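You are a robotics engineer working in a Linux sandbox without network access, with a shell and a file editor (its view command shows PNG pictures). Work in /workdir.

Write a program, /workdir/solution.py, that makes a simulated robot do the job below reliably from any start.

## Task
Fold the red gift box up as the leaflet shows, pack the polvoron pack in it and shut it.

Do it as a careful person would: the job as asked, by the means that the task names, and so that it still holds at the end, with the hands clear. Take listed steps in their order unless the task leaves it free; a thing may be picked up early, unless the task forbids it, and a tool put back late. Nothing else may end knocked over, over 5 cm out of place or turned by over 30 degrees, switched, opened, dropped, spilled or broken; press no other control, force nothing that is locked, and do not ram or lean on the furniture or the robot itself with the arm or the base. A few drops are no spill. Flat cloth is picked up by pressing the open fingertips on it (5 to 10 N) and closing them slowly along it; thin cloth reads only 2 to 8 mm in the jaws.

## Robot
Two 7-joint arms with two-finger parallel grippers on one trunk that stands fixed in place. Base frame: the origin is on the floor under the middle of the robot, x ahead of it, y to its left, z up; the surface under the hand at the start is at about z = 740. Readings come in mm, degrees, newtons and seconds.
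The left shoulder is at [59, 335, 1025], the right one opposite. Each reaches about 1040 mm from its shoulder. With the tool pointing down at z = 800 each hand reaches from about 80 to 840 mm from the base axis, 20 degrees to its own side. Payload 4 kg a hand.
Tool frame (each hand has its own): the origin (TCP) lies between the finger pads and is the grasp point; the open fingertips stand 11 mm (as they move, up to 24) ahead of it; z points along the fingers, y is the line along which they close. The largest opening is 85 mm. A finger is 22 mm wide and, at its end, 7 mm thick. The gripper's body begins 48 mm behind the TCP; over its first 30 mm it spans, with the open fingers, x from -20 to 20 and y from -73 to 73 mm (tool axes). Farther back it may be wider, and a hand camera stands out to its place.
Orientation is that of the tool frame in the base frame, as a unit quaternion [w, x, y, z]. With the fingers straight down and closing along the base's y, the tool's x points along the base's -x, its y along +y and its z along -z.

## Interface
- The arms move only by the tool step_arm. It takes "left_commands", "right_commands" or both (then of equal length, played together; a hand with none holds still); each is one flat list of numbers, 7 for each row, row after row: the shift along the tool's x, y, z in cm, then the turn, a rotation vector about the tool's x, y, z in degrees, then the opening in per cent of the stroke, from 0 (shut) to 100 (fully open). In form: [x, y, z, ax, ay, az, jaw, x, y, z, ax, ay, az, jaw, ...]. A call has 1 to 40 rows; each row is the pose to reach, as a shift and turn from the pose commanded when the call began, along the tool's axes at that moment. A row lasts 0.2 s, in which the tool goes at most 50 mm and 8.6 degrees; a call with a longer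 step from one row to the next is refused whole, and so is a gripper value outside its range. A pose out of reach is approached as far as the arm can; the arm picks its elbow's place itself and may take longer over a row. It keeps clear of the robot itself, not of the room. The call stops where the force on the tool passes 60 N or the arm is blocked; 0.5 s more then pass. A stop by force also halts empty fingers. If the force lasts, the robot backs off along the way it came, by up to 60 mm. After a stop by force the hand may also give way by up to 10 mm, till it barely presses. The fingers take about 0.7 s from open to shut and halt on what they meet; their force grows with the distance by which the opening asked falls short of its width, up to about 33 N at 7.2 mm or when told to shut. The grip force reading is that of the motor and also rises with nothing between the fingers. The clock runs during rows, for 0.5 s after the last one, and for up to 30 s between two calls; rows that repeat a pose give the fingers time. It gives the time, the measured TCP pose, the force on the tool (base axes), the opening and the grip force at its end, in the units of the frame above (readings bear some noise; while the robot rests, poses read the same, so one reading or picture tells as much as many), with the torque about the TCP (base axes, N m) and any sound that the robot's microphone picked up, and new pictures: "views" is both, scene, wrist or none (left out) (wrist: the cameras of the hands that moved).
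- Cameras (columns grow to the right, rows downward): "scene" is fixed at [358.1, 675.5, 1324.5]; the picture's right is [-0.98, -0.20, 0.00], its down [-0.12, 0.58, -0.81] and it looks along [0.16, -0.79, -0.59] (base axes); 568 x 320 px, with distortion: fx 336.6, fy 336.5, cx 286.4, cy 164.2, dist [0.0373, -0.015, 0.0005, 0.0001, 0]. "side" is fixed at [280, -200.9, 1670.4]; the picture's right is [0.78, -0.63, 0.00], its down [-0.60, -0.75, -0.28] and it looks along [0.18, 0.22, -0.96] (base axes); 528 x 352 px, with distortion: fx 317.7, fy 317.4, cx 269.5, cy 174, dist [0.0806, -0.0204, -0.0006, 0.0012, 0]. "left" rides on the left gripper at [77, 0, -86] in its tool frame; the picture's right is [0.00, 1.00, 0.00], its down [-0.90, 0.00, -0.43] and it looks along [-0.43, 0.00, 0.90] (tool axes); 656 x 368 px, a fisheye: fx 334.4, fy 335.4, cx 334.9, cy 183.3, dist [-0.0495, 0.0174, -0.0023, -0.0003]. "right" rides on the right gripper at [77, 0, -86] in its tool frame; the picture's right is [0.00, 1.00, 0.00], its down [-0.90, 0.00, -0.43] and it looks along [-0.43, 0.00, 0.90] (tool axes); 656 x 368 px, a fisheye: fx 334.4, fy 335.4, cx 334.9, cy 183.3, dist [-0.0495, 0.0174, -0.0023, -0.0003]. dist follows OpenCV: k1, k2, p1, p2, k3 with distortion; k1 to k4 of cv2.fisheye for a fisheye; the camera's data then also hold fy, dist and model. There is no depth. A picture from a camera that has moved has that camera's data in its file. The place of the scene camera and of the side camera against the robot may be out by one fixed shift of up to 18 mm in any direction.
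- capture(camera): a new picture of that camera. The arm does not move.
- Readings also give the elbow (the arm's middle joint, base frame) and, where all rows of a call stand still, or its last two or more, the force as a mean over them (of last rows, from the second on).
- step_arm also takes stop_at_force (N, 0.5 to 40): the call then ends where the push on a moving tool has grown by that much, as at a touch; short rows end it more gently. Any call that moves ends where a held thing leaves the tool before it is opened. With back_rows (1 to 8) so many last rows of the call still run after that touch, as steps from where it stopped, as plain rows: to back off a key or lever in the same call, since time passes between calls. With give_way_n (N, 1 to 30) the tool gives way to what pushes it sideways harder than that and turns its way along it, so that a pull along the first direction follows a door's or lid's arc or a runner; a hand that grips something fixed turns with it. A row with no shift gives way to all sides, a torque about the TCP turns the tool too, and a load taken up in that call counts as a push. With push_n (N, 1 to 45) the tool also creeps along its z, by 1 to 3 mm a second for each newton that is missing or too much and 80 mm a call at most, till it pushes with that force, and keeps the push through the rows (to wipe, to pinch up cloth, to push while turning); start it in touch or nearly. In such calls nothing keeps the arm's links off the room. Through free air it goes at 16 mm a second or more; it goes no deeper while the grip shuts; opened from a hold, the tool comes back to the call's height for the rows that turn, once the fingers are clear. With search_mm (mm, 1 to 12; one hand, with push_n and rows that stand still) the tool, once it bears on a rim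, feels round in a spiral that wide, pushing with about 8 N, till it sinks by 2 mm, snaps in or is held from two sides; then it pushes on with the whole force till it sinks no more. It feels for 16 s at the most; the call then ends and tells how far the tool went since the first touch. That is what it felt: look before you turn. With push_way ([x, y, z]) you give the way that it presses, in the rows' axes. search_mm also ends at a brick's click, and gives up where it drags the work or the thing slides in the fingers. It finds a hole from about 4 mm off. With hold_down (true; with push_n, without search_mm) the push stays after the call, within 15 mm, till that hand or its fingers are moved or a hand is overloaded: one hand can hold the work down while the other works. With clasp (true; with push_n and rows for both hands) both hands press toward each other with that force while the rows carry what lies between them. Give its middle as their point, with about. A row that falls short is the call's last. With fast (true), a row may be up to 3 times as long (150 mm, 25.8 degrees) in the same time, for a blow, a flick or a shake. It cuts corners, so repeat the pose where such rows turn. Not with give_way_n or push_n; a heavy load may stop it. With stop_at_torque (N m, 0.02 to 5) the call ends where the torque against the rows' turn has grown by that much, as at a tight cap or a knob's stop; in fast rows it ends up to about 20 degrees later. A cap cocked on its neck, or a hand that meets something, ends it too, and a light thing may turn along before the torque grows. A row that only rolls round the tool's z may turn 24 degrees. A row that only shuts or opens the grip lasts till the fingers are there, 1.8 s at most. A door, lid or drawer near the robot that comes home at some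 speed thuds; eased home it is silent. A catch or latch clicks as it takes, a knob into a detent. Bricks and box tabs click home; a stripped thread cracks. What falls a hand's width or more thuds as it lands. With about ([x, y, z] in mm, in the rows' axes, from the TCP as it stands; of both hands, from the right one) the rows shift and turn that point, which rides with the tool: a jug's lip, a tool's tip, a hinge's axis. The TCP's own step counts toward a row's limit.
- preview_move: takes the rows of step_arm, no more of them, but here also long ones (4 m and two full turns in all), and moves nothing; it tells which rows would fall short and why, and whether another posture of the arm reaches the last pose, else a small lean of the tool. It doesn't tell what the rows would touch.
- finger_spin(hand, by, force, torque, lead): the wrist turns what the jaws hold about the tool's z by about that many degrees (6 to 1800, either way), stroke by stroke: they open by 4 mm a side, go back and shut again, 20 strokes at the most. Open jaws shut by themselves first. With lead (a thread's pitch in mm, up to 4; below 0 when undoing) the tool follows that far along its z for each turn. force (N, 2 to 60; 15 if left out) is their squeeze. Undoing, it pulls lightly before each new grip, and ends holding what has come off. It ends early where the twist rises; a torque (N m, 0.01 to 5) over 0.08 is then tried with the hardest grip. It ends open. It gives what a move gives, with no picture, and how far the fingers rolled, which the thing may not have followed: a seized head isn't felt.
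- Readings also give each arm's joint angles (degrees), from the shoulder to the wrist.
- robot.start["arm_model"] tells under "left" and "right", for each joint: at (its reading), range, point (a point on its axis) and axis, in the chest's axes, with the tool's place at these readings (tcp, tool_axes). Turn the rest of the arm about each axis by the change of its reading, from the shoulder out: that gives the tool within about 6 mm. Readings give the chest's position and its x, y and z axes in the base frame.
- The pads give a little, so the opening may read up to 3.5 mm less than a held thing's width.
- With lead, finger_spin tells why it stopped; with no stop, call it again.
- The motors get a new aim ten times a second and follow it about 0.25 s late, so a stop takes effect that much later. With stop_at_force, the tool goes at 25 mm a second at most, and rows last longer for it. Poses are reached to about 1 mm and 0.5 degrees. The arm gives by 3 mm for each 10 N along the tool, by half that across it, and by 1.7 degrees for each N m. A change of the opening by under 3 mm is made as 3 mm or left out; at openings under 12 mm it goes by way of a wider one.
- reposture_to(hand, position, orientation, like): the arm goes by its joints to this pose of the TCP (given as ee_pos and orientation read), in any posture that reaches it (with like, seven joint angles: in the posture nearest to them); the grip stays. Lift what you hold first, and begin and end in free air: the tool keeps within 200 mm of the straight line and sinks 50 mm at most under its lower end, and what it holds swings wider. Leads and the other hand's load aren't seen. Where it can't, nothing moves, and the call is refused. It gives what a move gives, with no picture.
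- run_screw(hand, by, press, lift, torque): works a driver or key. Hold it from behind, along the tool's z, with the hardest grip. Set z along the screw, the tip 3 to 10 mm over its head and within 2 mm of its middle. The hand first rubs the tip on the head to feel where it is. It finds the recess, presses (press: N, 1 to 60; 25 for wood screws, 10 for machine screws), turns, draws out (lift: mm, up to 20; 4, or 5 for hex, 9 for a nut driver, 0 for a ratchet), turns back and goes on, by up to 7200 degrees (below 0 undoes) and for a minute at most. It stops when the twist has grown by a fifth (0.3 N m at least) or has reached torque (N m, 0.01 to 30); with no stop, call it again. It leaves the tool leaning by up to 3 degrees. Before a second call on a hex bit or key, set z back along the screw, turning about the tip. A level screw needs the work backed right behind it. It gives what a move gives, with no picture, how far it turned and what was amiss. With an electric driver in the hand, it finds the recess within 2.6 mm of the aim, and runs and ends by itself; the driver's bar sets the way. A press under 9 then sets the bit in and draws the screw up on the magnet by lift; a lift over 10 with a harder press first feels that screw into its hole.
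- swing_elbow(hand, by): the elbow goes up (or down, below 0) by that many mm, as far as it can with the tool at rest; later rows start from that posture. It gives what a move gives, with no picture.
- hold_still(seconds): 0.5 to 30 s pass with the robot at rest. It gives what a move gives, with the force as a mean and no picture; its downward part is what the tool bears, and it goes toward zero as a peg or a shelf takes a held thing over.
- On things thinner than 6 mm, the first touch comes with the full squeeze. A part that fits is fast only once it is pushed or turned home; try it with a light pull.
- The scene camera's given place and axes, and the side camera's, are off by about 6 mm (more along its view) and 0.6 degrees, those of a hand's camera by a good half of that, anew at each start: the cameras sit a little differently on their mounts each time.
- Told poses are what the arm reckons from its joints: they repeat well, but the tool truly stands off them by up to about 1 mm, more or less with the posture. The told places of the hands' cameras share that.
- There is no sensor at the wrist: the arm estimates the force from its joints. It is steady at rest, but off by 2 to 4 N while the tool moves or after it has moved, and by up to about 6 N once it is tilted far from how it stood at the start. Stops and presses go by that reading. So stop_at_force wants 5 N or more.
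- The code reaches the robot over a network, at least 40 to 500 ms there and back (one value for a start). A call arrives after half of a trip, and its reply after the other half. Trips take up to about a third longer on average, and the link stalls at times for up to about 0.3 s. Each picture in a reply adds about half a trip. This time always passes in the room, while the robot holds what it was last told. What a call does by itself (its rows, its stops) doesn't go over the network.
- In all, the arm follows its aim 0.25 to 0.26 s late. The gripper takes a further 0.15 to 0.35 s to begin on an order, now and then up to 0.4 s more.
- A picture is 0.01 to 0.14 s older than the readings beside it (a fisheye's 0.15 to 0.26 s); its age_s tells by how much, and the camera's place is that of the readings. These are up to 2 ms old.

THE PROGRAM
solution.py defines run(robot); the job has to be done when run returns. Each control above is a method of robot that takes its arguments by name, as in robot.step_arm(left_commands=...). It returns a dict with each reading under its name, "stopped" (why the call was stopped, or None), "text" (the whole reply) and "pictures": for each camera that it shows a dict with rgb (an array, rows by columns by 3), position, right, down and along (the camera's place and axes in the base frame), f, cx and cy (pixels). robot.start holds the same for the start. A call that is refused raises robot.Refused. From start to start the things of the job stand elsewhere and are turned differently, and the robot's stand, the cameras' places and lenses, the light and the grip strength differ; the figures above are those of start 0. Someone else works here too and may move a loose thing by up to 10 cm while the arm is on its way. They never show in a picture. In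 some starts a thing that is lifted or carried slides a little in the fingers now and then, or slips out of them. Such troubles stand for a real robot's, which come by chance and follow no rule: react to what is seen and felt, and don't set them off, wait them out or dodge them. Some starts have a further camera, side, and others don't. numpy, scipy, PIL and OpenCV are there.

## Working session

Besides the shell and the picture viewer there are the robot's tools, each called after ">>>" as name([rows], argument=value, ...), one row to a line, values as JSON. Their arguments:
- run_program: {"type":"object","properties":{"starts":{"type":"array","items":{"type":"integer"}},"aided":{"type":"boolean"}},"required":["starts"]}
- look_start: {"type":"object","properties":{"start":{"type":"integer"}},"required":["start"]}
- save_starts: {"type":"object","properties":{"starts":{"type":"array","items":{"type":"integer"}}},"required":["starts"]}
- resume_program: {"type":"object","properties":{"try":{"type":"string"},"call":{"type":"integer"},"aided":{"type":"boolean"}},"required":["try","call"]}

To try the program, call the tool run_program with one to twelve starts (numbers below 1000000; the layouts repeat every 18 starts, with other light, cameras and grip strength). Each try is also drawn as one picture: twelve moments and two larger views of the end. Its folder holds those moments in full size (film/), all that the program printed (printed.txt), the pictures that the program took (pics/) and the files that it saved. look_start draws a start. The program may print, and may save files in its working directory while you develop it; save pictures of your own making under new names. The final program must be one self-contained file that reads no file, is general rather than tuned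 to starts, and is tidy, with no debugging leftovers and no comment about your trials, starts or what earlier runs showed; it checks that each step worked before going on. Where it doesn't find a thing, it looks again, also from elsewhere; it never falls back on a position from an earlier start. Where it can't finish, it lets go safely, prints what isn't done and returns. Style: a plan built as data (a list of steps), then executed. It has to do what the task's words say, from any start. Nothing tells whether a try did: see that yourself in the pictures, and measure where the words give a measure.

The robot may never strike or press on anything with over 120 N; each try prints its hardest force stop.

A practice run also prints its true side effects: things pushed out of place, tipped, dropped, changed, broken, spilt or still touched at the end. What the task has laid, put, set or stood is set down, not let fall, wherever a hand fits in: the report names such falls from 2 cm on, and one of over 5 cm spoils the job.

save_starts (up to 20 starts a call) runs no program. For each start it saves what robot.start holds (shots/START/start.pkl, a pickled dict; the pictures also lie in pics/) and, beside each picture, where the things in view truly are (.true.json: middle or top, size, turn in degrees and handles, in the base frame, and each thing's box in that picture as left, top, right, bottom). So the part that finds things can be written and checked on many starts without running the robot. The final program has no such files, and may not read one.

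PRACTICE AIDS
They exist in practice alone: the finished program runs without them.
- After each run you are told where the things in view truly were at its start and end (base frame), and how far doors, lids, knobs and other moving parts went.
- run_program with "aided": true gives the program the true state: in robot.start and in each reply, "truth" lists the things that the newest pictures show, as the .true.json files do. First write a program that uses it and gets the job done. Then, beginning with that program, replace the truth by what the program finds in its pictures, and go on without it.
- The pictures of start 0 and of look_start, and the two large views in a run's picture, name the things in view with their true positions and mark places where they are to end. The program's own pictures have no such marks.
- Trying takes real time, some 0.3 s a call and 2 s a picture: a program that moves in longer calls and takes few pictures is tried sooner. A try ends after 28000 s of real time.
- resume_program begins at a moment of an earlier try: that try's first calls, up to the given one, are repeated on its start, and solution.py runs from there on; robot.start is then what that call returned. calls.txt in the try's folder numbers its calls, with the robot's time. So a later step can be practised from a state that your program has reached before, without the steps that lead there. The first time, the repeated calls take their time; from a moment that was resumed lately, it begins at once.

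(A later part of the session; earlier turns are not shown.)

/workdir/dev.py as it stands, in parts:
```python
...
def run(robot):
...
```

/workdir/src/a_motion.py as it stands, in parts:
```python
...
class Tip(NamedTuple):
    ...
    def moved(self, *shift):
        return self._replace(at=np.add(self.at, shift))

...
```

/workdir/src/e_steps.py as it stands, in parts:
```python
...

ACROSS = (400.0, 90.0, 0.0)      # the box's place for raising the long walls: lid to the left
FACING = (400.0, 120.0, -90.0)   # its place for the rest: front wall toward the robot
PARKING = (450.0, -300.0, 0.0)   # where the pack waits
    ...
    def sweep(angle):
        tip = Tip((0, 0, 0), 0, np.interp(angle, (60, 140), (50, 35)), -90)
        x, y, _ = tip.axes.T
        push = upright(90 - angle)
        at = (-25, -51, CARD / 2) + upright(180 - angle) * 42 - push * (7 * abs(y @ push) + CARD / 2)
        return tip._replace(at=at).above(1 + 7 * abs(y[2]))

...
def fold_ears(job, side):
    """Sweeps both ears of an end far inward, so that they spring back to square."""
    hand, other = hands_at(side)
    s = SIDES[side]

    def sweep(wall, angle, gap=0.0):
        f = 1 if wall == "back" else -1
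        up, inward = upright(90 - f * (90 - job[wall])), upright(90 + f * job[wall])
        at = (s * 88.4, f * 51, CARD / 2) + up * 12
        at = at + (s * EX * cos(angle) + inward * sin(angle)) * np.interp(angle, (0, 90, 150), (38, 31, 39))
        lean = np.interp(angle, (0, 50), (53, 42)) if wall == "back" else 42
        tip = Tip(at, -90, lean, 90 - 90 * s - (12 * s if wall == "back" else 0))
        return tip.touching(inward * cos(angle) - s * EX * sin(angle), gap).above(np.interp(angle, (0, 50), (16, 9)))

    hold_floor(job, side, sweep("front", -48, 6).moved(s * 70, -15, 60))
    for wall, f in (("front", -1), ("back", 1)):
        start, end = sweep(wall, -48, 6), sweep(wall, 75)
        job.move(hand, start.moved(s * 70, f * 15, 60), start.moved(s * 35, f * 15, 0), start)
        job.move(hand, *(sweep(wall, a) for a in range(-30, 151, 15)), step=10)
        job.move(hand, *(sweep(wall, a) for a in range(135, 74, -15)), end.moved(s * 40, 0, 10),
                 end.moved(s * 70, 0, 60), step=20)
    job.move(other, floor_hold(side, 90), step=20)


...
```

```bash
    job.move(hand, outer(88, 62, 10, 0), outer(115, 70, 30, 0), outer(150, 45, 45, 44), step=15)
    job.move(hand, behind(60, 62, 35, 45, 45), behind(72, 70, 33, 42, 48), outer(93, 42, 35, 44),
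             outer(92.5, 42, 18, 37), outer(92.5, 38, 0, 31), step=10)
    job.arms.sounds.clear()
    job.move(hand, outer(92.5, 24, 0, 22), step=6)
    job.move(hand, outer(92.5, 17, 0, 20), outer(92.5, 19, 0, 12), step=6, hold=2)
    job.move(hand, astride(14, 0), step=6, hold=3)
    job.move(hand, astride(-2, 0), step=6, hold=3)
    if any("click" in sound for sound in job.arms.sounds):
        job.clicked.add(side)
    job.move(hand, astride(16, 25), step=6, hold=3)
    job.together({hand: [astride(90, 25)], other: [floor_hold(side, 90)]}, step=20)


# ---------------------------------------------------------------- the lid

LID_HINGE = np.array([0, 51, 53.0])


def lid_grip(hand, slope, opening, back=0.0):
    """Fingers astride the tuck and the lid, which stands at `slope`; the hand leans to its own side."""
    s = SIDES[hand]
    body = upright(slope) * cos(15) + s * EX * sin(15)
    return Tip.along(LID_HINGE + upright(slope) * 82 - s * 22 * EX + body * back, body, -s * EX, opening)


def take_lid(job, hand):
    """Pinches the lid from above and returns its slope."""
    slope = max(job["back"] + job["lid"], 58 if hand == "left" else 80)
    job.approach({hand: lid_grip(hand, slope + 10, 55, 80).moved(0, -20, 20)})
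    job.move(hand, lid_grip(hand, slope, 55, 75), lid_grip(hand, slope, 55))
    job.move(hand, lid_grip(hand, slope, 0), hold=3)
    if job.arms.width(hand) < 0.5:
        raise Trouble("the jaws missed the lid")
    return slope


def fold_wing(job, side):
    """Holds the lid upright and sweeps a wing flat onto it, so that it springs back to square."""
    hand, other = hands_at(side)
    s, slope = SIDES[side], 84 if side == "right" else 80
    up, inward = upright(slope), upright(slope + 90)

    def sweep(angle, gap=0.0):
        tilt = np.interp(angle, (60, 170), (0, 25))
        body = (up + s * EX) / np.sqrt(2) * cos(tilt) + inward * sin(tilt)
        at = LID_HINGE + s * 82.4 * EX + up * 66 + (s * EX * cos(angle) + inward * sin(angle)) * 32
        return Tip.along(at, body, inward).touching(inward * cos(angle) - s * EX * sin(angle), gap)

    start, end = sweep(0, 10), sweep(75)
    job.approach({hand: start.moved(s * 70, 0, 30)})
    take_lid(job, other)
    job.move(other, lid_grip(other, slope, 0), step=12)
    job.move(hand, start.moved(s * 40, 0, 0), start)
    job.move(hand, *map(sweep, range(0, 181, 15)), step=10)
    job.move(hand, *map(sweep, range(165, 74, -15)), end.moved(s * 50, 0, 10), end.moved(s * 100, 0, 50), step=20)
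    job.move(other, lid_grip(other, slope, 40), hold=3)
    job.move(other, lid_grip(other, slope, 40, 85))


def shut_lid(job):
    """The left hand holds the lid half shut while the right bends the tuck in; then both press."""
    def clamp(lean, back=0.0):
        """One open finger behind the back wall, the other on the lid."""
        return Tip((0, 52 + back, 44), 0, lean, 90, 68, (0, -34))

    def bend(edge, angle):
        """The side of the shut fingers against the tuck's edge."""
        body, push = EX * sin(35) + upright(90 - angle) * cos(35), upright(180 - angle)
        return Tip.along(edge - body * 14 + push * 11, body, push)

    def tuck_edge(slope, angle):
        return LID_HINGE + upright(slope) * 99.6 + upright(slope + angle) * 45

    job.roll({"left": job.box.state("left", clamp(47))})
    slope = take_lid(job, "right")
    job.move("right", *(lid_grip("right", a, 0) for a in np.linspace(slope, 142, 5)[1:]), step=12)
    job.move("left", clamp(47, 50).moved(-150, 0, 130), clamp(47, 45).moved(0, 0, 25), clamp(47, 12))
    job.move("left", clamp(47), step=4)
    job.move("right", lid_grip("right", 139, 85), hold=3)
    job.move("right", lid_grip("right", 125, 85)._replace(at=lid_grip("right", 139, 85).at + upright(122) * 85))
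    start = bend(tuck_edge(139, 13) + upright(143) * 15, 30)
    job.move("right", start.moved(0, -30, 50), start)
    job.move("right", bend(tuck_edge(139, 13), 30), bend(tuck_edge(140, 30), 29), bend(tuck_edge(141, 50), 25),
             bend(tuck_edge(141, 70), 17), bend(tuck_edge(141, 90), 8), bend(np.array([0, -42, 73]), 0), step=5)
    job.together({"left": [clamp(32)], "right": [bend(np.array([0, -44.5, 71]), -6)]}, swing=3)
    job.move("left", clamp(26), swing=3)
    job.move("right", bend(np.array([0, -70, 75]), -6))
    job.move("left", clamp(13), swing=3)
    press = Tip((10, -32, 80), -90, 35, 0)
    job.move("right", press.moved(0, -38, 20), press)
    job.move("right", press.moved(0, 0, -26), step=5)
    job.together({"left": [clamp(20, 10).moved(0, 0, 10), clamp(25, 30).moved(-50, 0, 100)],
                  "right": [press.moved(30, 0, 40)]})


E
cat > src/f_plan.py <<'E'
# ---------------------------------------------------------------- the plan

class Step(NamedTuple):
    """`act` works on the box at `place`. A look then tells which of the `outcomes` (fold angles)
    came about, and the step counts once the folds have their `least` angles and `check` holds."""
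    goal: str
    act: Callable
    place: tuple = None
    outcomes: tuple = None
    least: dict = {}
    check: Callable = None

    def is_done(self, job):
        return (all(job[name] >= angle for name, angle in self.least.items())
                and (self.check is None or self.check(job)))


def ears(wall, angle):
    return {f"{side} {wall} ear": angle for side in SIDES}


def end_ears(side, angle):
    return {f"{side} {wall} ear": angle for wall in ("front", "back")}


def end_wall(side, *angles):
    return dict(zip((f"{side} outer", f"{side} top", f"{side} inner"), angles))


ENDS = ("right", "left")
PLAN = [
    Step("take a stand", take_stand),
    Step("find the box and the pack", survey),
    Step("feel the table", feel_table, outcomes=()),
    Step("put the pack aside", park_pack, check=is_parked),
    Step("calibrate the cameras", calibrate, ACROSS),
    Step("lift the tuck's edge", lift_tuck, ACROSS, ({"tuck": 18},), {"tuck": 9}),
    Step("lift the front wall's edge", lift_front, ACROSS, ({"front": 18},), {"front": 9}),
    Step("raise the front wall", raise_front, ACROSS, ({"front": 86, **ears("front", -33)},), {"front": 81}),
    Step("raise the back wall", raise_back, ACROSS,
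         ({"back": 88, "lid": -30, "tuck": 8, **ears("back", -40)},), {"back": 81}),
    *(Step(f"lift the {side} end's edge", partial(lift_end, side=side), FACING,
           ({f"{side} inner": 18},), {f"{side} inner": 9}) for side in ENDS),
    *(Step(f"fold the {side} ears in", partial(fold_ears, side=side), FACING,
           (end_ears(side, 78),), end_ears(side, 60)) for side in ENDS),
    *(Step(f"raise and lock the {side} end", partial(lock_end, side=side), FACING,
           ({**end_wall(side, 90, 90, 90), **end_ears(side, 89)}, end_wall(side, 50, 50, 60)),
           {f"{side} outer": 84}, lambda job, side=side: side in job.clicked) for side in ENDS),
    Step("put the pack into the box", pack_box, FACING, (), check=is_packed),
    *(Step(f"fold the {side} wing in", partial(fold_wing, side=side), FACING,
           ({f"{side} wing": 91, "lid": -15},), {f"{side} wing": 80}) for side in ENDS),
    Step("shut the lid", shut_lid, FACING, ({"lid": 89, "tuck": 90}, {"lid": 30, "tuck": 55}), {"lid": 85}),
]
ATTEMPTS = 3


def carry_out(job, step):
    """Tries a step until it is seen to be done."""
    if step.check is not None and step.is_done(job):
        return True
    for job.attempt in range(ATTEMPTS):
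        acted = False
        try:
            if step.place is not None:
                bring(job, step.place)
            step.act(job)
            acted = True
        except Trouble as trouble:
            print(f"Trouble while trying to {step.goal}: {trouble}")
            job.withdraw()
        if step.outcomes is None and acted:
            if step.is_done(job):
                return True
            continue
        try:
            job.look(*step.outcomes or ())
        except Trouble as trouble:
            print(f"Trouble while checking: {trouble}")
            continue
        if (acted or step.least) and step.is_done(job):
            return True
    return False


def run(robot):
    job = Job(robot)
    for number, step in enumerate(PLAN):
        if not carry_out(job, step):
            job.withdraw()
            print("Not done:", "; ".join(left.goal for left in PLAN[number:]))
            return
    print("The box is folded, packed and shut.")
E
python3 - <<'P'
s=open('/workdir/src/a_motion.py').read()
s=s.replace("from typing import","from contextlib import suppress\nfrom functools import partial\nfrom typing import")
s=s.replace('''    def _nearest_row(''','''    def reposture(self, hand, state, joints):
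        """Goes to a state in the posture nearest to the joint angles."""
        at, axes = self._tcp(state)
        *xyz, w = Rotation.from_matrix(axes).as_quat().tolist()
        try:
            self.reading = self.robot.reposture_to(hand=hand, position=at.tolist(), orientation=[w, *xyz],
                                                   like=list(joints))
        except self.robot.Refused as refusal:
            raise Trouble(f"a change of posture was refused: {refusal}") from refusal
        self.state[hand] = state
        if self.reading["stopped"]:
            self.state[hand] = self.measured(hand, state[6])
            raise Trouble(self.reading["stopped"])

    def _nearest_row(''')
open('/workdir/src/a_motion.py','w').write(s)
P
cat > dev.py <<'E'


# ======== dev hook (not part of the final file)
import pickle,time,sys
np.set_printoptions(suppress=True,precision=1,linewidth=220)
NAMES={'left outer wall':'left outer','left wall top':'left top','left inner wall':'left inner','right outer wall':'right outer','right wall top':'right top','right inner wall':'right inner','front wall':'front','back wall':'back','tuck flap':'tuck','left lid wing':'left wing','right lid wing':'right wing'}
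def short(n): return ''.join(w[0] for w in n.split()).upper() if ' ' in n else n[:2]
class Spy:
    def __init__(s,r): s.r=r; s.start=r.start; s.Refused=r.Refused; s.n=RES['n'] if RES else 0; s.T={}; s.pics=[]; s.log=open('moves.txt','w'); s.clock=0; s.job=None; s.P=None
    def __getattr__(s,name):
        def f(**k):
            try: r=getattr(s.r,name)(**k)
            except s.Refused as e: print('REFUSED',name,e); raise
            s.n+=1; s.clock=r.get('clock',s.clock)
            if name!='capture': s.T={}
            for t in r.get('truth') or []:
                n=t['name']
                if n=='red gift box': s.T.update(x=t['centre'][0],y=t['centre'][1],yaw=t['yaw'],tilt=t['tilt'])
                elif n=='polvoron pack': s.T['pack']=(*t['centre'],t['yaw'],t['tilt'])
                elif 'now' in t: s.T[NAMES.get(n[13:],n[13:])]=t['now']
            if name=='capture': s.pics.append(r['pictures'][k['camera']])
            else:
                j=s.job; fr=sys._getframe(1)
                while fr.f_code.co_name in('follow','move','together','reposture'): fr=fr.f_back
                out=f"{s.n} t{s.clock:.0f} {fr.f_code.co_name}:{fr.f_lineno}"
                for h in HANDS:
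                    if h+'_commands' in k or k.get('hand')==h:
                        w,*xyz=r[h+'_orientation']; A=Rotation.from_quat([*xyz,w]).as_matrix(); B=turn(EZ,-j['yaw'])
                        p=B@(r[h+'_ee_pos']+A[:,2]*tip_ahead(max(0,r[h+'_width']))-j.box.origin)
                        out+=f" {h[0].upper()}{p} F{np.round(B@np.array(r.get(h+'_mean force',r[h+'_contact_force']))).astype(int)} w{r[h+'_width']:.1f} g{r[h+'_grasp_force']:.0f} j{np.round(r[h+'_joint angles']).astype(int)}"
                extra=' '.join(l for l in r['text'].split('\n') if not l.startswith(('left_','right_','chest','clock','stopped','left joints','right joints')))
                s.log.write(out+' '+(r['stopped'] or '')+' '+extra+'\n'); s.log.flush()
                if (r['stopped'] and 'stop_at_force' not in k) or 'out of reach' in extra: print('  !',out,(r['stopped'] or '')[:90],extra[:200])
                if WATCH and fr.f_code.co_name in WATCH and getattr(s.r,'real',True):
                    s.capture(camera='side'); s.log.write('      '+tline(s.T)+'\n')
            return r
        return f
def tline(T): return ' '.join(f'{short(k)}={v:.0f}' for k,v in T.items() if k in FOLDS and abs(v)>.9)+' box '+' '.join(f"{T[k]:.0f}" for k in('x','y','yaw','tilt') if k in T)
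_locate=Job.locate; _spot=Job.spot_pack; _carry=carry_out; _fit=fit; LOOKS=[]; LAST=[None]
def fit(*a,**k): LAST[0]=_fit(*a,**k); LAST.append(LAST[0]); return LAST[0]
def locate(job,views,outcomes=(),**k):
    before=dict(job.known); ok=_locate(job,views,outcomes,**k); T=job.robot.T
    r=next((f for f in LAST[1:] if f.values is job.known),LAST[0]); del LAST[1:]
    ch={n for o in outcomes for n in o}
    print(f"  look n{job.robot.n} ok={ok} sh{r.share:.2f} box {job['x']:.0f},{job['y']:.0f},{job['yaw']:.0f}",('err '+str(np.array([job['x']-T['x'],job['y']-T['y'],wrap(job['yaw']-T['yaw'])]))) if 'x' in T else '',
      ' '.join(f"{short(n)}={job[n]:.0f}"+(f"({T[n]:.0f})" if n in T else '') for n in FOLDS if n in ch or abs(job[n]-T.get(n,job[n]))>4))
    LOOKS.append(dict(n=job.robot.n,views=[(v.hand,v.picture) for v in views],outcomes=outcomes,before=before,after=dict(job.known),truth=dict(T),loose=job.loose)); pickle.dump(LOOKS[-1],open(f'look{job.robot.n:03d}.pkl','wb')); LOOKS.clear()
    return ok
def spot(job,views,*a,**k):
    ok=_spot(job,views,*a,**k); T=job.robot.T
    print('  pack',(np.r_[job.pack.origin[:2],job.pack.yaw] if ok else None),T.get('pack')); return ok
Job.locate=locate; Job.spot_pack=spot
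def run(robot):
    spy=Spy(robot); job=spy.job=Job(spy); first=0; saves={}
    if RES:
        first=RES['step']; job.known=RES['known']; job.loose=RES['loose']; job.clicked=set(RES['clicked'])
        job.pack=RES['pack'] and Frame(np.array(RES['pack'][0]),RES['pack'][1]); job.arms.state={h:np.array(v) for h,v in RES['state'].items()}
    for number,step in list(enumerate(PLAN))[first:STOP]:
        saves[number]=dict(step=number,n=spy.n,known={k:float(v) for k,v in job.known.items()},loose=job.loose,clicked=list(job.clicked),pack=job.pack and (job.pack.origin.tolist(),float(job.pack.yaw)),state={h:v.tolist() for h,v in job.arms.state.items()})
        pickle.dump(saves,open('saves.pkl','wb')); print(f'#{number} {step.goal} n{spy.n} t{spy.clock:.0f}'); spy.log.write(f'#{number} {step.goal}\n')
        if not carry_out(job,step): job.withdraw(); print('NOT DONE',step.goal); return
    print('DONE',spy.clock)
E
cat > mk.py <<'E'
# mk.py final | mk.py [RUNDIR STEP] [stop=N] [watch=fn,fn]
import sys,glob,pickle
src=''.join(open(f).read() for f in sorted(glob.glob('/workdir/src/*.py')))
a=[x for x in sys.argv[1:] if '=' not in x]; o=dict(x.split('=') for x in sys.argv[1:] if '=' in x)
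if a==['final']: open('/workdir/solution.py','w').write(src); sys.exit()
res=None
if a:
    d=glob.glob(f'/workdir/runs/{a[0]}*')[0]; res=pickle.load(open(d+'/saves.pkl','rb'))[int(a[1])]; print('resume',d.split('/')[-1],'call',res['n'])
    if 'step' in o: res['step']=int(o['step'])
open('/workdir/solution.py','w').write(src+f"\nRES={res!r}\nSTOP={o.get('stop')}\nWATCH={o['watch'].split(',') if 'watch' in o else None}\n"+open('/workdir/dev.py').read())
E
cat > dry2.py <<'E'
# kinematic dry run of the plan with perfect sight; reports reach problems
import pickle,sys,glob,json
for f in sorted(glob.glob('/workdir/src/*.py')): exec(compile(open(f).read(),f,'exec'))
def dry(n,verbose):
    st=pickle.load(open(f'/workdir/shots/{n}/start.pkl','rb')); warn={}
    T={t['name']:t for c in('side','scene') for t in json.load(open(f'/workdir/shots/{n}/pics/000_{c}.true.json'))['things']}
    class F:
        Refused=KeyError
        def __init__(s): s.start=dict(st); s.d=dict(st); s.n=0
        def rep(s,stopped=None): s.n+=1; return {**s.d,'text':'heard: click','stopped':stopped}
        def reposture_to(s,hand,position,orientation,like): s.d[hand+'_ee_pos']=position; s.d[hand+'_orientation']=orientation; return s.rep()
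        def step_arm(s,**k):
            fr=sys._getframe(1); names=[]
            while fr: 
                if 'e_steps' in fr.f_code.co_filename: names.append(f'{fr.f_code.co_name}:{fr.f_lineno}')
                fr=fr.f_back
            for h in HANDS:
                c=k.get(h+'_commands')
                if not c: continue
                c=np.array(c).reshape(-1,7); assert len(c)<=40
                if 'stop_at_force' in k: c=c[:12]; 
                q=s.d[h+'_orientation']; R=Rotation.from_quat([*q[1:],q[0]]); p=np.zeros(3); r=Rotation.identity()
                for x in c:
                    r2=Rotation.from_rotvec(x[3:6],degrees=True); d=(r.inv()*r2).as_rotvec(degrees=True)
                    assert np.linalg.norm(x[:3]-p)<=5.0001,('shift',h,x,names); assert np.linalg.norm(d)<=8.6 or (np.hypot(d[0],d[1])<.01 and abs(d[2])<=24),('turn',h,d,names)
                    p=x[:3]; r=r2
                    P=np.array(s.d[h+'_ee_pos'])+R.apply(p*10); z=(R*r).apply([0,0,1.]); W=P-309.5*z; S=np.array(SHOULDERS[h]); D=np.linalg.norm(W-S); u=(W-S)/D
                    a=(420**2-314**2+D*D)/(2*D); up=EZ-u*u[2]; up/=np.linalg.norm(up); E=S+u*a+up*np.sqrt(max(0,420**2-a*a)); j6=np.degrees(np.arccos(np.clip((W-E)@z/314,-1,1)))
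                    if D<255 or D>715 or j6>114: warn[(tuple(names),h)]=f"   {names} {h} D {D:.0f} j6 {j6:.0f} W {W.round()}"
                s.d[h+'_ee_pos']=list(np.array(s.d[h+'_ee_pos'])+R.apply(p*10)); q=(R*r).as_quat(); s.d[h+'_orientation']=[q[3],*q[:3]]; s.d[h+'_width']=max(c[-1,6]*.85,1.5)+(3 if abs(c[-1,6]*.85-49)<.1 else 0)
            s.d['clock']+=.2*len(k.get('left_commands') or k['right_commands'])/7+.8
            return s.rep('touch' if 'stop_at_force' in k else None)
    b,p=T['red gift box'],T['polvoron pack']; first=[1]
    def locate(job,views,outcomes=(),reach=None):
        if reach: job.known.update(x=b['centre'][0],y=b['centre'][1],yaw=b['yaw'])
        if outcomes: job.known.update(outcomes[0])
        return True
    def spot(job,views,centre,reach,*a):
        job.pack=job.frame(*p['centre'][:2],p['yaw']) if reach[1]>300 else job.frame(*centre,(job.pack.yaw if job.pack else 0 if centre[1]<-200 else -90)); return True
    Job.locate=locate; Job.spot_pack=spot; Job.capture=lambda *a:[]
    globals()['fit']=lambda v,g,s:Fit(g,{},1.)
    f=F(); run(f); print(n,b['centre'][:2],b['yaw'],'calls',f.n,round(f.d['clock']),'s')
    for k,w in warn.items():
        if k not in seen or 'slide_blank' in w or 'park' in w: print(w)
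        seen.add(k)
seen=set()
for n in (sys.argv[1:] or range(18)): dry(n,1)
E
python3 dry2.py 2>&1 | grep -v "^The box is"
```

```text
0 [474.0, 133.0] -123.0 calls 285 626 s
   ['carry:68', 'slide_blank:97', 'bring:129'] left D 254 j6 6 W [ 270.  201. 1073.]
   ['hold_floor:311', 'fold_ears:330'] right D 241 j6 42 W [ 289. -277. 1064.]
   ['fold_ears:333'] right D 249 j6 47 W [ 289. -242. 1004.]
   ['shut_lid:449'] left D 683 j6 114 W [ 713.  145. 1074.]
1 [486.0, 151.0] 4.0 calls 275 606 s
2 [473.0, 268.0] -124.0 calls 285 626 s
   ['carry:68', 'slide_blank:97', 'bring:129'] left D 254 j6 6 W [ 270.  202. 1073.]
3 [441.0, 284.0] -96.0 calls 284 624 s
   ['carry:68', 'slide_blank:97', 'bring:129'] left D 254 j6 6 W [ 269.  200. 1073.]
   ['slide_blank:99', 'bring:129'] left D 251 j6 7 W [ 277.  222. 1078.]
   ['slide_blank:95', 'bring:129'] left D 250 j6 7 W [ 276.  225. 1082.]
   ['slide_blank:96', 'bring:129'] left D 254 j6 6 W [ 278.  217. 1073.]
4 [383.0, 96.0] -90.0 calls 284 624 s
   ['carry:68', 'slide_blank:97', 'bring:129'] left D 254 j6 6 W [ 267.  197. 1073.]
   ['slide_blank:99', 'bring:129'] left D 250 j6 7 W [ 268.  209. 1078.]
   ['slide_blank:95', 'bring:129'] left D 249 j6 7 W [ 267.  211. 1082.]
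   ['slide_blank:96', 'bring:129'] left D 254 j6 6 W [ 271.  203. 1073.]
5 [377.0, 139.0] -100.0 calls 284 622 s
   ['slide_blank:99', 'bring:129'] left D 253 j6 7 W [ 283.  230. 1078.]
   ['slide_blank:95', 'bring:129'] left D 252 j6 8 W [ 282.  233. 1082.]
   ['slide_blank:96', 'bring:129'] left D 253 j6 6 W [ 283.  229. 1073.]
   ['carry:68', 'slide_blank:97', 'bring:129'] left D 254 j6 6 W [ 267.  197. 1073.]
6 [402.0, 169.0] -124.0 calls 285 625 s
   ['carry:68', 'slide_blank:97', 'bring:129'] left D 254 j6 6 W [ 270.  202. 1073.]
7 [441.0, 203.0] -8.0 calls 275 606 s
8 [420.0, 191.0] -79.0 calls 284 624 s
   ['carry:68', 'slide_blank:97', 'bring:129'] left D 254 j6 6 W [ 269.  201. 1073.]
9 [445.0, 243.0] -70.0 calls 274 605 s
   ['carry:68', 'slide_blank:97', 'bring:129'] left D 254 j6 6 W [ 271.  203. 1073.]
10 [483.0, 105.0] -102.0 calls 284 624 s
   ['slide_blank:99', 'bring:129'] left D 254 j6 7 W [ 286.  234. 1078.]
   ['slide_blank:95', 'bring:129'] left D 253 j6 8 W [ 286.  237. 1082.]
   ['slide_blank:96', 'bring:129'] left D 254 j6 6 W [ 287.  233. 1073.]
   ['carry:68', 'slide_blank:97', 'bring:129'] left D 254 j6 6 W [ 269.  199. 1073.]
11 [421.0, 140.0] -122.0 calls 285 625 s
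   ['carry:68', 'slide_blank:97', 'bring:129'] left D 254 j6 6 W [ 269.  200. 1073.]
12 [393.0, 344.0] -112.0 calls 284 625 s
   ['carry:68', 'slide_blank:97', 'bring:129'] left D 254 j6 6 W [ 268.  199. 1073.]
13 [441.0, 251.0] -56.0 calls 275 608 s
   ['carry:68', 'slide_blank:97', 'bring:129'] left D 255 j6 6 W [ 266.  194. 1073.]
14 [349.0, 288.0] -88.0 calls 284 624 s
   ['carry:68', 'slide_blank:97', 'bring:129'] left D 254 j6 6 W [ 268.  199. 1073.]
   ['slide_blank:99', 'bring:129'] left D 250 j6 7 W [ 266.  204. 1078.]
15 [450.0, 126.0] -51.0 calls 275 607 s
   ['carry:68', 'slide_blank:97', 'bring:129'] left D 254 j6 6 W [ 269.  199. 1073.]
16 [466.0, 175.0] -71.0 calls 274 603 s
   ['carry:68', 'slide_blank:97', 'bring:129'] left D 254 j6 6 W [ 272.  206. 1073.]
17 [503.0, 54.0] -119.0 calls 284 625 s
   ['carry:68', 'slide_blank:97', 'bring:129'] left D 255 j6 6 W [ 268.  198. 1073.]
```

```bash
cd /workdir; sed -i 's/^ACROSS = (400.0, 90.0, 0.0) /ACROSS = (405.0, 80.0, 0.0) /; s/^FACING = (400.0, 120.0, -90.0)/FACING = (405.0, 130.0, -90.0)/' src/e_steps.py
python3 - <<'P'
s=open('/workdir/src/e_steps.py').read()
s=s.replace('sweep("front", -48, 6).moved(s * 70, -15, 60))','sweep("front", -48, 6).moved(s * 45, 0, 60))')
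s=s.replace('start.moved(s * 70, f * 15, 60), start.moved(s * 35, f * 15, 0), start)','start.moved(s * 45, f * 10, 60), start.moved(s * 30, f * 12, 0), start)')
open('/workdir/src/e_steps.py','w').write(s)
P
sed -i 's/if D<255 or D>715 or j6>114/if D<265 or D>700 or j6>108/' dry2.py; python3 dry2.py 4 12; python3 mk.py stop=9
```

```text
The box is folded, packed and shut.
4 [383.0, 96.0] -90.0 calls 284 623 s
   ['carry:68', 'slide_blank:97', 'bring:129'] left D 264 j6 8 W [ 272.  187. 1073.]
   ['slide_blank:99', 'bring:129'] left D 259 j6 8 W [ 273.  199. 1078.]
   ['slide_blank:95', 'bring:129'] left D 258 j6 9 W [ 272.  201. 1082.]
   ['slide_blank:96', 'bring:129'] left D 263 j6 7 W [ 276.  193. 1073.]
   ['fold_ears:333'] right D 263 j6 46 W [ 297. -227. 1004.]
   ['shut_lid:449'] left D 674 j6 110 W [ 701.  130. 1044.]
The box is folded, packed and shut.
12 [393.0, 344.0] -112.0 calls 284 625 s
   ['carry:68', 'slide_blank:97', 'bring:129'] left D 264 j6 8 W [ 273.  189. 1073.]
```

>>> run_program(starts=[5,14,1], aided=true)

```text
start 5: the program ran to its end; ended at 273 s after 136 calls; force stops 0; side effects: none; picture: runs/035_start5/film.png
truly, at the start (base frame, mm): red gift box middle [377.0, 139.0, 741.0], turned -100.0 degrees; polvoron pack middle [486.0, -124.0, 753.0], turned -90.0 degrees; red gift box inside top [381.0, 139.0, 742.0], turned -100.0 degrees; red gift box left back ear middle [470.0, 236.0, 741.0], turned to 0.0 degrees (shut 90.0, open 0.0); red gift box left wall top middle [402.0, 283.0, 741.0], turned to -0.0 degrees (shut 90.0, open 0.0); red gift box left inner wall middle [407.0, 310.0, 741.0], turned to -0.0 degrees (shut 90.0, open 0.0); red gift box left outer wall middle [397.0, 255.0,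 741.0], turned to -0.0 degrees (shut 90.0, open 0.0); red gift box right inner wall middle [348.0, -31.0, 741.0], turned to 0.0 degrees (shut 90.0, open 0.0); red gift box right back ear middle [433.0, 18.0, 741.0], turned to 0.0 degrees (shut 90.0, open 0.0); red gift box right wall top middle [353.0, -4.0, 741.0], turned to -0.0 degrees (shut 90.0, open 0.0); red gift box right lid wing middle [512.0, 13.0, 741.0], turned to 0.0 degrees (shut 90.0, open 0.0); red gift box left lid wing middle [547.0, 213.0, 741.0], turned to 0.0 degrees (shut 90.0, open 0.0); red gift box right outer wall middle [357.0, 24.0, 741.0], turned to -0.0 degrees (shut 90.0, open 0.0); red gift box left front ear middle [322.0, 261.0, 741.0], turned to -0.0 degrees (shut 90.0, open 0.0); red gift box back wall middle [453.0, 126.0, 741.0], turned to -0.0 degrees (shut 90.0, open 0.0); red gift box lid middle [528.0, 114.0, 741.0], turned to -0.0 degrees (shut 90.0, open 0.0)
truly, at the end (base frame, mm): red gift box middle [402.0, 77.0, 741.0], turned -1.0 degrees; polvoron pack middle [449.0, -299.0, 753.0], turned -180.0 degrees; red gift box inside top [402.0, 81.0, 742.0], turned -1.0 degrees; red gift box tuck flap middle [405.0, 202.0, 895.0], turned to 2.3 degrees (shut 90.0, open 0.0); red gift box right lid wing middle [505.0, 161.0, 835.0], turned to 0.2 degrees (shut 90.0, open 0.0); red gift box lid middle [404.0, 162.0, 834.0], turned to -26.5 degrees (shut 90.0, open 0.0); red gift box left lid wing middle [302.0, 165.0, 835.0], turned to 0.2 degrees (shut 90.0, open 0.0); red gift box right front ear middle [508.0, 9.0, 764.0], turned to -32.3 degrees (shut 90.0, open 0.0); red gift box front wall middle [401.0, 23.0, 767.0], turned to 84.4 degrees (shut 90.0, open 0.0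); red gift box right back ear middle [509.0, 142.0, 763.0], turned to -38.7 degrees (shut 90.0, open 0.0); red gift box back wall middle [403.0, 131.0, 767.0], turned to 82.7 degrees (shut 90.0, open 0.0); red gift box right outer wall middle [519.0, 74.0, 741.0], turned to 0.4 degrees (shut 90.0, open 0.0); red gift box left front ear middle [294.0, 14.0, 764.0], turned to -32.3 degrees (shut 90.0, open 0.0); red gift box right wall top middle [547.0, 74.0, 741.0], turned to -0.0 degrees (shut 90.0, open 0.0); red gift box right inner wall middle [575.0, 73.0, 742.0], turned to 0.0 degrees (shut 90.0, open 0.0); red gift box left back ear middle [298.0, 147.0, 763.0], turned to -38.7 degrees (shut 90.0, open 0.0)
truly, parts that move: red gift box left back ear turns from 90 (shut) to 0 (open) degrees: 0 at the start, -55.4 to 0.2 on the way, -38.7 at the end; red gift box left wall top turns from 90 (shut) to 0 (open) degrees: -0 at the start, -0 to -0 on the way, 0 at the end; red gift box left inner wall turns from 90 (shut) to 0 (open) degrees: -0 at the start, -0 to -0 on the way, 0 at the end; red gift box left outer wall turns from 90 (shut) to 0 (open) degrees: -0 at the start, -0.1 to 0.2 on the way, 0.1 at the end; red gift box right inner wall turns from 90 (shut) to 0 (open) degrees: 0 at the start, 0 to 0.1 on the way, 0 at the end; red gift box right back ear turns from 90 (shut) to 0 (open) degrees: 0 at the start, -55.5 to 0.1 on the way, -38.7 at the end; red gift box right wall top turns from 90 (shut) to 0 (open) degrees: -0 at the start, -0 to -0 on the way, -0 at the end; red gift box right lid wing turns from 90 (shut) to 0 (open) degrees: 0 at the start, 0 to 0.2 on the way, 0.2 at the end
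#0 take a stand n0 t0
#1 find the box and the pack n2 t20
  look n11 ok=True sh0.99 box 377,140,-100 err [0.3 1.1 0.2] 
  pack [ 485.9 -123.6  -90.9] (486.0, -124.0, 753.0, -90.0, 0)
#2 feel the table n11 t30
  look n20 ok=True sh1.00 box 377,140,-100 err [0.3 0.5 0.2] 
#3 put the pack aside n20 t54
  pack [ 487.5 -124.5  -90.9] (486.0, -124.0, 753.0, -90.0, 0)
  pack [ 487.3 -124.7  -90.9] (486.0, -124.0, 753.0, -90.0, 0)
  pack [ 448.9 -300.8 -180. ] (449.0, -299.0, 753.0, -180.0, 0)
#4 calibrate the cameras n34 t80
  look n45 ok=True sh1.00 box 377,88,-31 err [-0.4  0.9 -0.2] 
  look n57 ok=True sh0.99 box 399,79,-1 err [-1.1 -0.3 -0.3] 
#5 lift the tuck's edge n74 t139
  look n89 ok=True sh0.98 box 400,78,-1 err [ 0.   0.6 -0.2] tu=16(17)
#6 lift the front wall's edge n89 t167
  look n104 ok=True sh0.93 box 400,80,-1 err [ 0.4  0.1 -0.2] fr=19(19)
#7 raise the front wall n104 t194
  look n119 ok=True sh0.98 box 400,84,-1 err [-0.   1.3 -0.1] fr=87(85) LFE=-34(-32) RFE=-33(-32)
#8 raise the back wall n119 t227
  look n136 ok=True sh0.98 box 401,77,-1 err [-0.6  0.1 -0.4] ba=83(83) li=-26(-26) tu=-0(2) LBE=-41(-39) RBE=-35(-39)
DONE 271.5

start 14: the program ran to its end; ended at 340 s after 187 calls; force stops 1, the hardest at 60 N; side effects: none; picture: runs/035_start14/film.png
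truly, at the start (base frame, mm): red gift box middle [349.0, 288.0, 741.0], turned -88.0 degrees; polvoron pack middle [380.0, -75.0, 753.0], turned -90.0 degrees; red gift box inside top [353.0, 288.0, 742.0], turned -88.0 degrees; red gift box right inner wall middle [356.0, 115.0, 741.0], turned to -0.0 degrees (shut 90.0, open 0.0); red gift box right wall top middle [355.0, 143.0, 741.0], turned to -0.0 degrees (shut 90.0, open 0.0); red gift box left inner wall middle [342.0, 461.0, 741.0], turned to -0.0 degrees (shut 90.0, open 0.0); red gift box left lid wing middle [499.0, 396.0, 741.0], turned to 0.0 degrees (shut 90.0, open 0.0); red gift box left back ear middle [420.0, 401.0, 741.0], turned to 0.0 degrees (shut 90.0, open 0.0); red gift box right outer wall middle [354.0, 171.0, 741.0], turned to -0.0 degrees (shut 90.0, open 0.0); red gift box left wall top middle [343.0, 433.0, 741.0], turned to -0.0 degrees (shut 90.0, open 0.0); red gift box right back ear middle [429.0, 181.0, 741.0], turned to 0.0 degrees (shut 90.0, open 0.0); red gift box right front ear middle [278.0, 175.0, 741.0], turned to -0.0 degrees (shut 90.0, open 0.0); red gift box left outer wall middle [344.0, 405.0, 741.0], turned to -0.0 degrees (shut 90.0, open 0.0); red gift box right lid wing middle [508.0, 193.0, 741.0], turned to 0.0 degrees (shut 90.0, open 0.0); red gift box left front ear middle [269.0, 395.0, 741.0], turned to -0.0 degrees (shut 90.0, open 0.0); red gift box lid middle [502.0, 294.0, 741.0], turned to -0.0 degrees (shut 90.0, open 0.0)
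truly, at the end (base frame, mm): red gift box middle [389.0, 158.0, 787.0], turned -4.0 degrees; polvoron pack middle [453.0, -301.0, 753.0], turned -180.0 degrees; red gift box inside top [389.0, 161.0, 784.0], turned -4.0 degrees; red gift box front wall middle [389.0, 152.0, 847.0], turned to 81.9 degrees (shut 90.0, open 0.0); red gift box left front ear middle [280.0, 154.0, 852.0], turned to -20.2 degrees (shut 90.0, open 0.0); red gift box right front ear middle [497.0, 140.0, 852.0], turned to -20.2 degrees (shut 90.0, open 0.0); red gift box left outer wall middle [273.0, 166.0, 787.0], turned to 0.4 degrees (shut 90.0, open 0.0); red gift box back wall middle [393.0, 209.0, 748.0], turned to 71.0 degrees (shut 90.0, open 0.0); red gift box right outer wall middle [506.0, 151.0, 787.0], turned to 0.4 degrees (shut 90.0, open 0.0); red gift box lid middle [397.0, 284.0, 748.0], turned to -16.2 degrees (shut 90.0, open 0.0); red gift box left wall top middle [244.0, 168.0, 787.0], turned to 0.1 degrees (shut 90.0, open 0.0); red gift box right wall top middle [534.0, 149.0, 787.0], turned to 0.0 degrees (shut 90.0, open 0.0); red gift box left lid wing middle [296.0, 292.0, 748.0], turned to 0.2 degrees (shut 90.0, open 0.0); red gift box left back ear middle [282.0, 215.0, 746.0], turned to -2.8 degrees (shut 90.0, open 0.0); red gift box right lid wing middle [499.0, 279.0, 748.0], turned to 0.2 degrees (shut 90.0, open 0.0); red gift box left inner wall middle [217.0, 170.0, 787.0], turned to 0.0 degrees (shut 90.0, open 0.0)
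truly, parts that move: red gift box right inner wall turns from 90 (shut) to 0 (open) degrees: -0 at the start, -0 to -0 on the way, 0 at the end; red gift box right wall top turns from 90 (shut) to 0 (open) degrees: -0 at the start, -0 to -0 on the way, 0 at the end; red gift box left inner wall turns from 90 (shut) to 0 (open) degrees: -0 at the start, -0 to -0 on the way, 0 at the end; red gift box left lid wing turns from 90 (shut) to 0 (open) degrees: 0 at the start, 0 to 0.3 on the way, 0.2 at the end; red gift box left back ear turns from 90 (shut) to 0 (open) degrees: 0 at the start, -39.6 to 0.3 on the way, -2.8 at the end; red gift box right outer wall turns from 90 (shut) to 0 (open) degrees: -0 at the start, -0 to 0.4 on the way, 0.4 at the end; red gift box left wall top turns from 90 (shut) to 0 (open) degrees: -0 at the start, -0 to 0.1 on the way, 0.1 at the end; red gift box right back ear turns from 90 (shut) to 0 (open) degrees: 0 at the start, -39.6 to 0.1 on the way, -2.8 at the end
pack [382.  -76.4 -90.5] (380.0, -75.0, 753.0, -90.0, 0)
  pack [ 452.8 -303.9  179.6] (453.0, -301.0, 753.0, -180.0, 0)
#4 calibrate the cameras n44 t92
  look n55 ok=True sh1.00 box 386,81,-20 err [ 0.3 -0.9 -0.6] 
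  look n67 ok=True sh0.99 box 399,78,-2 err [-0.3 -1.7 -0.3] 
#5 lift the tuck's edge n84 t143
  look n99 ok=True sh0.99 box 400,78,-3 err [ 0.6  0.5 -0.7] tu=17(17)
#6 lift the front wall's edge n99 t167
  look n114 ok=True sh0.97 box 400,79,-3 err [ 0.8 -0.  -0.8] fr=17(18)
#7 raise the front wall n114 t189
  look n129 ok=True sh0.97 box 400,84,-3 err [ 0.5  0.  -0.8] fr=86(83) LFE=-30(-27) RFE=-26(-27)
#8 raise the back wall n129 t217
  ! 139 t244 raise_back:903 L[  2.8 -38.8  80. ] F[-1 -7 30] w3.2 g32 j[ 58  44  11  86  10  68 -52]  left hand out of reach, approached as far as the arm can: row 11 (row 11: the arm would meet the other arm; short by 3.0 mm and 1.0 degrees)
Trouble while trying to raise the back wall: the left hand can't reach that far
  look n145 ok=False sh0.14 box 400,84,-3 err [ -58.5 -164.    -2.8] ba=-1(75) li=1(-17) tu=17(-1) LBE=-1(-20) RFE=-26(-22) RBE=-0(-20)
  look n150 ok=False sh0.06 box 400,84,-3 err [  17.5 -188.   177.2] ba=-1(77) li=1(-17) tu=17(-0) LBE=-1(-20) RFE=-26(-20) RBE=-0(-20)
Trouble while checking: the box can't be made out
  ! 155 t281 raise_back:891 L[ -0.3 257.1  19.7] F[ 2 -1  2] w50.8 g0 j[-51  59 -22 104 -26  56  58] stopped in row 11 (left hand): the force on the tool passed its limit at 60 N (the reading stops so far: 1, the hardest at 60 N
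Trouble while trying to raise the back wall: stopped in row 11 (left hand): the force on the tool passed its limit at 60 N (the readings are from after the stop); the commanded pose is now the measured one
  look n164 ok=False sh0.08 box 400,84,-3 err [  11.5 -103.     2.2] ba=-1(71) li=1(-19) tu=17(1) LFE=-30(-20) LBE=-1 RFE=-26(-20) RBE=-0(-10)
  look n169 ok=False sh0.10 box 400,84,-3 err [  11.5 -103.     2.2] ba=-1(71) li=1(-19) tu=17 LFE=-30(-20) LBE=-1(-11) RFE=-26(-20) RBE=-0(-10)
Trouble while checking: the box can't be made out
Trouble while trying to raise the back wall: the jaws missed the lid
  look n182 ok=False sh0.11 box 400,84,-3 err [ 10.5 -74.    1.2] ba=-1(71) li=1(-16) tu=17(2) LFE=-30(-20) LBE=-1 RFE=-26(-20) RBE=-0(-3)
  look n187 ok=False sh0.10 box 400,84,-3 err [ 10.5 -74.    1.2] ba=-1(71) li=1(-16) tu=17 LFE=-30(-20) LBE=-1(-3) RFE=-26(-20) RBE=-0
Trouble while checking: the box can't be made out
NOT DONE raise the back wall

start 1: the program ran to its end; ended at 288 s after 155 calls; force stops 0; side effects: none; picture: runs/035_start1/film.png
truly, at the start (base frame, mm): red gift box middle [486.0, 151.0, 741.0], turned 4.0 degrees; polvoron pack middle [469.0, -187.0, 753.0], turned -91.0 degrees; red gift box inside top [486.0, 155.0, 742.0], turned 4.0 degrees; red gift box back wall middle [481.0, 228.0, 741.0], turned to -0.0 degrees (shut 90.0, open 0.0); red gift box lid middle [476.0, 304.0, 741.0], turned to -0.0 degrees (shut 90.0, open 0.0); red gift box right lid wing middle [578.0, 312.0, 741.0], turned to 0.0 degrees (shut 90.0, open 0.0); red gift box left lid wing middle [375.0, 299.0, 741.0], turned to 0.0 degrees (shut 90.0, open 0.0); red gift box right back ear middle [591.0, 233.0, 741.0], turned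 to 0.0 degrees (shut 90.0, open 0.0); red gift box left back ear middle [371.0, 219.0, 741.0], turned to 0.0 degrees (shut 90.0, open 0.0); red gift box tuck flap middle [472.0, 376.0, 741.0], turned to -0.0 degrees (shut 90.0, open 0.0); red gift box right outer wall middle [603.0, 158.0, 741.0], turned to -0.0 degrees (shut 90.0, open 0.0); red gift box left outer wall middle [369.0, 144.0, 741.0], turned to -0.0 degrees (shut 90.0, open 0.0); red gift box right wall top middle [631.0, 160.0, 741.0], turned to -0.0 degrees (shut 90.0, open 0.0); red gift box left wall top middle [341.0, 142.0, 741.0], turned to -0.0 degrees (shut 90.0, open 0.0); red gift box front wall middle [491.0, 74.0, 741.0], turned to 0.0 degrees (shut 90.0, open 0.0); red gift box right inner wall middle [659.0, 162.0, 741.0], turned to -0.0 degrees (shut 90.0, open 0.0)
truly, at the end (base frame, mm): red gift box middle [424.0, 52.0, 741.0], turned 0.0 degrees; polvoron pack middle [451.0, -300.0, 753.0], turned -180.0 degrees; red gift box inside top [424.0, 56.0, 742.0], turned 0.0 degrees; red gift box tuck flap middle [424.0, 157.0, 906.0], turned to 1.8 degrees (shut 90.0, open 0.0); red gift box lid middle [424.0, 129.0, 839.0], turned to -15.4 degrees (shut 90.0, open 0.0); red gift box left lid wing middle [322.0, 130.0, 840.0], turned to 0.2 degrees (shut 90.0, open 0.0); red gift box right lid wing middle [525.0, 130.0, 840.0], turned to 0.2 degrees (shut 90.0, open 0.0); red gift box front wall middle [424.0, -2.0, 766.0], turned to 83.4 degrees (shut 90.0, open 0.0); red gift box left front ear middle [316.0, -12.0, 764.0], turned to -26.8 degrees (shut 90.0, open 0.0); red gift box back wall middle [424.0, 107.0, 767.0], turned to 82.5 degrees (shut 90.0, open 0.0); red gift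 box left back ear middle [314.0, 110.0, 765.0], turned to -11.7 degrees (shut 90.0, open 0.0); red gift box right front ear middle [532.0, -11.0, 764.0], turned to -26.8 degrees (shut 90.0, open 0.0); red gift box right back ear middle [534.0, 111.0, 765.0], turned to -11.7 degrees (shut 90.0, open 0.0); red gift box left outer wall middle [307.0, 52.0, 741.0], turned to 0.0 degrees (shut 90.0, open 0.0); red gift box left wall top middle [278.0, 52.0, 741.0], turned to 0.0 degrees (shut 90.0, open 0.0); red gift box left inner wall middle [251.0, 52.0, 741.0], turned to -0.0 degrees (shut 90.0, open 0.0)
truly, parts that move: red gift box back wall turns from 90 (shut) to 0 (open) degrees: -0 at the start, -0 to 153.1 on the way, 82.5 at the end; red gift box lid turns from 90 (shut) to 0 (open) degrees: -0 at the start, -34.2 to 14.4 on the way, -15.4 at the end; red gift box right lid wing turns from 90 (shut) to 0 (open) degrees: 0 at the start, 0 to 0.2 on the way, 0.2 at the end; red gift box left lid wing turns from 90 (shut) to 0 (open) degrees: 0 at the start, 0 to 0.2 on the way, 0.2 at the end; red gift box right back ear turns from 90 (shut) to 0 (open) degrees: 0 at the start, -27 to 0.2 on the way, -11.7 at the end; red gift box left back ear turns from 90 (shut) to 0 (open) degrees: 0 at the start, -27 to 0.1 on the way, -11.7 at the end; red gift box tuck flap turns from 90 (shut) to 0 (open) degrees: -0 at the start, -21.5 to 45 on the way, 1.8 at the end; red gift box right outer wall turns from 90 (shut) to 0 (open) degrees: -0 at the start, -0 to 0.2 on the way, 0 at the end
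#0 take a stand n0 t0
#1 find the box and the pack n2 t19
  look n11 ok=False sh0.20 box 450,100,0 err [-36. -51.  -4.] 
  pack [ 468.6 -186.6  -90.5] (469.0, -187.0, 753.0, -91.0, 0)
  look n16 ok=True sh1.00 box 486,151,4 err [-0.1  0.  -0.3] 
  pack [ 469.2 -186.5  -90.9] (469.0, -187.0, 753.0, -91.0, 0)
#2 feel the table n16 t41
  look n23 ok=True sh1.00 box 485,151,4 err [-0.8 -0.1 -0.3] 
#3 put the pack aside n23 t58
  pack [ 469.5 -187.   -90.9] (469.0, -187.0, 753.0, -91.0, 0)
  pack [ 469.7 -187.5  -90.9] (469.0, -187.0, 753.0, -91.0, 0)
  pack [ 451.1 -300.8 -180. ] (451.0, -300.0, 753.0, -180.0, 0)
#4 calibrate the cameras n37 t82
  look n49 ok=True sh0.99 box 432,110,-4 err [-1.2  0.2  0.2] 
  look n61 ok=True sh1.00 box 411,93,-5 err [-1.2 -0.2  0.3] 
#5 lift the tuck's edge n78 t141
  look n93 ok=True sh0.99 box 412,92,-5 err [ 0.1 -0.1  0.4] tu=18(18)
#6 lift the front wall's edge n93 t167
  look n108 ok=True sh0.93 box 413,93,-5 err [-0.5 -0.4  0.4] fr=18(18)
#7 raise the front wall n108 t193
  look n123 ok=True sh0.95 box 413,97,-5 err [-0.   0.2  0.4] fr=86(84) LFE=-33(-31) RFE=-32(-31)
#8 raise the back wall n123 t223
  look n134 ok=True sh0.96 box 404,80,0 err [-0.7 -0.3  0.2] 
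  ! 144 t268 raise_back:903 L[  1.5 -36.3  73.4] F[ 2 -3 22] w10.8 g21 j[ 57  46  10  84   9  69 -53]  left hand out of reach, approached as far as the arm can: row 11 (row 11: the arm would meet the other arm; short by 3.0 mm and 1.0 degrees)
Trouble while trying to raise the back wall: the left hand can't reach that far
  look n150 ok=False sh0.24 box 404,80,0 err [-19.7  27.7   0.2] ba=-0(82) li=0(-15) tu=18(2) LFE=-33(-27) LBE=-1(-12) RFE=-32(-27) RBE=-0(-12)
  look n155 ok=True sh0.92 box 424,52,0 err [-0.5 -0.4  0.4] ba=84(82) li=-19(-15) tu=5(2) LBE=-11(-12) RBE=-11(-12)
DONE 287.4
```

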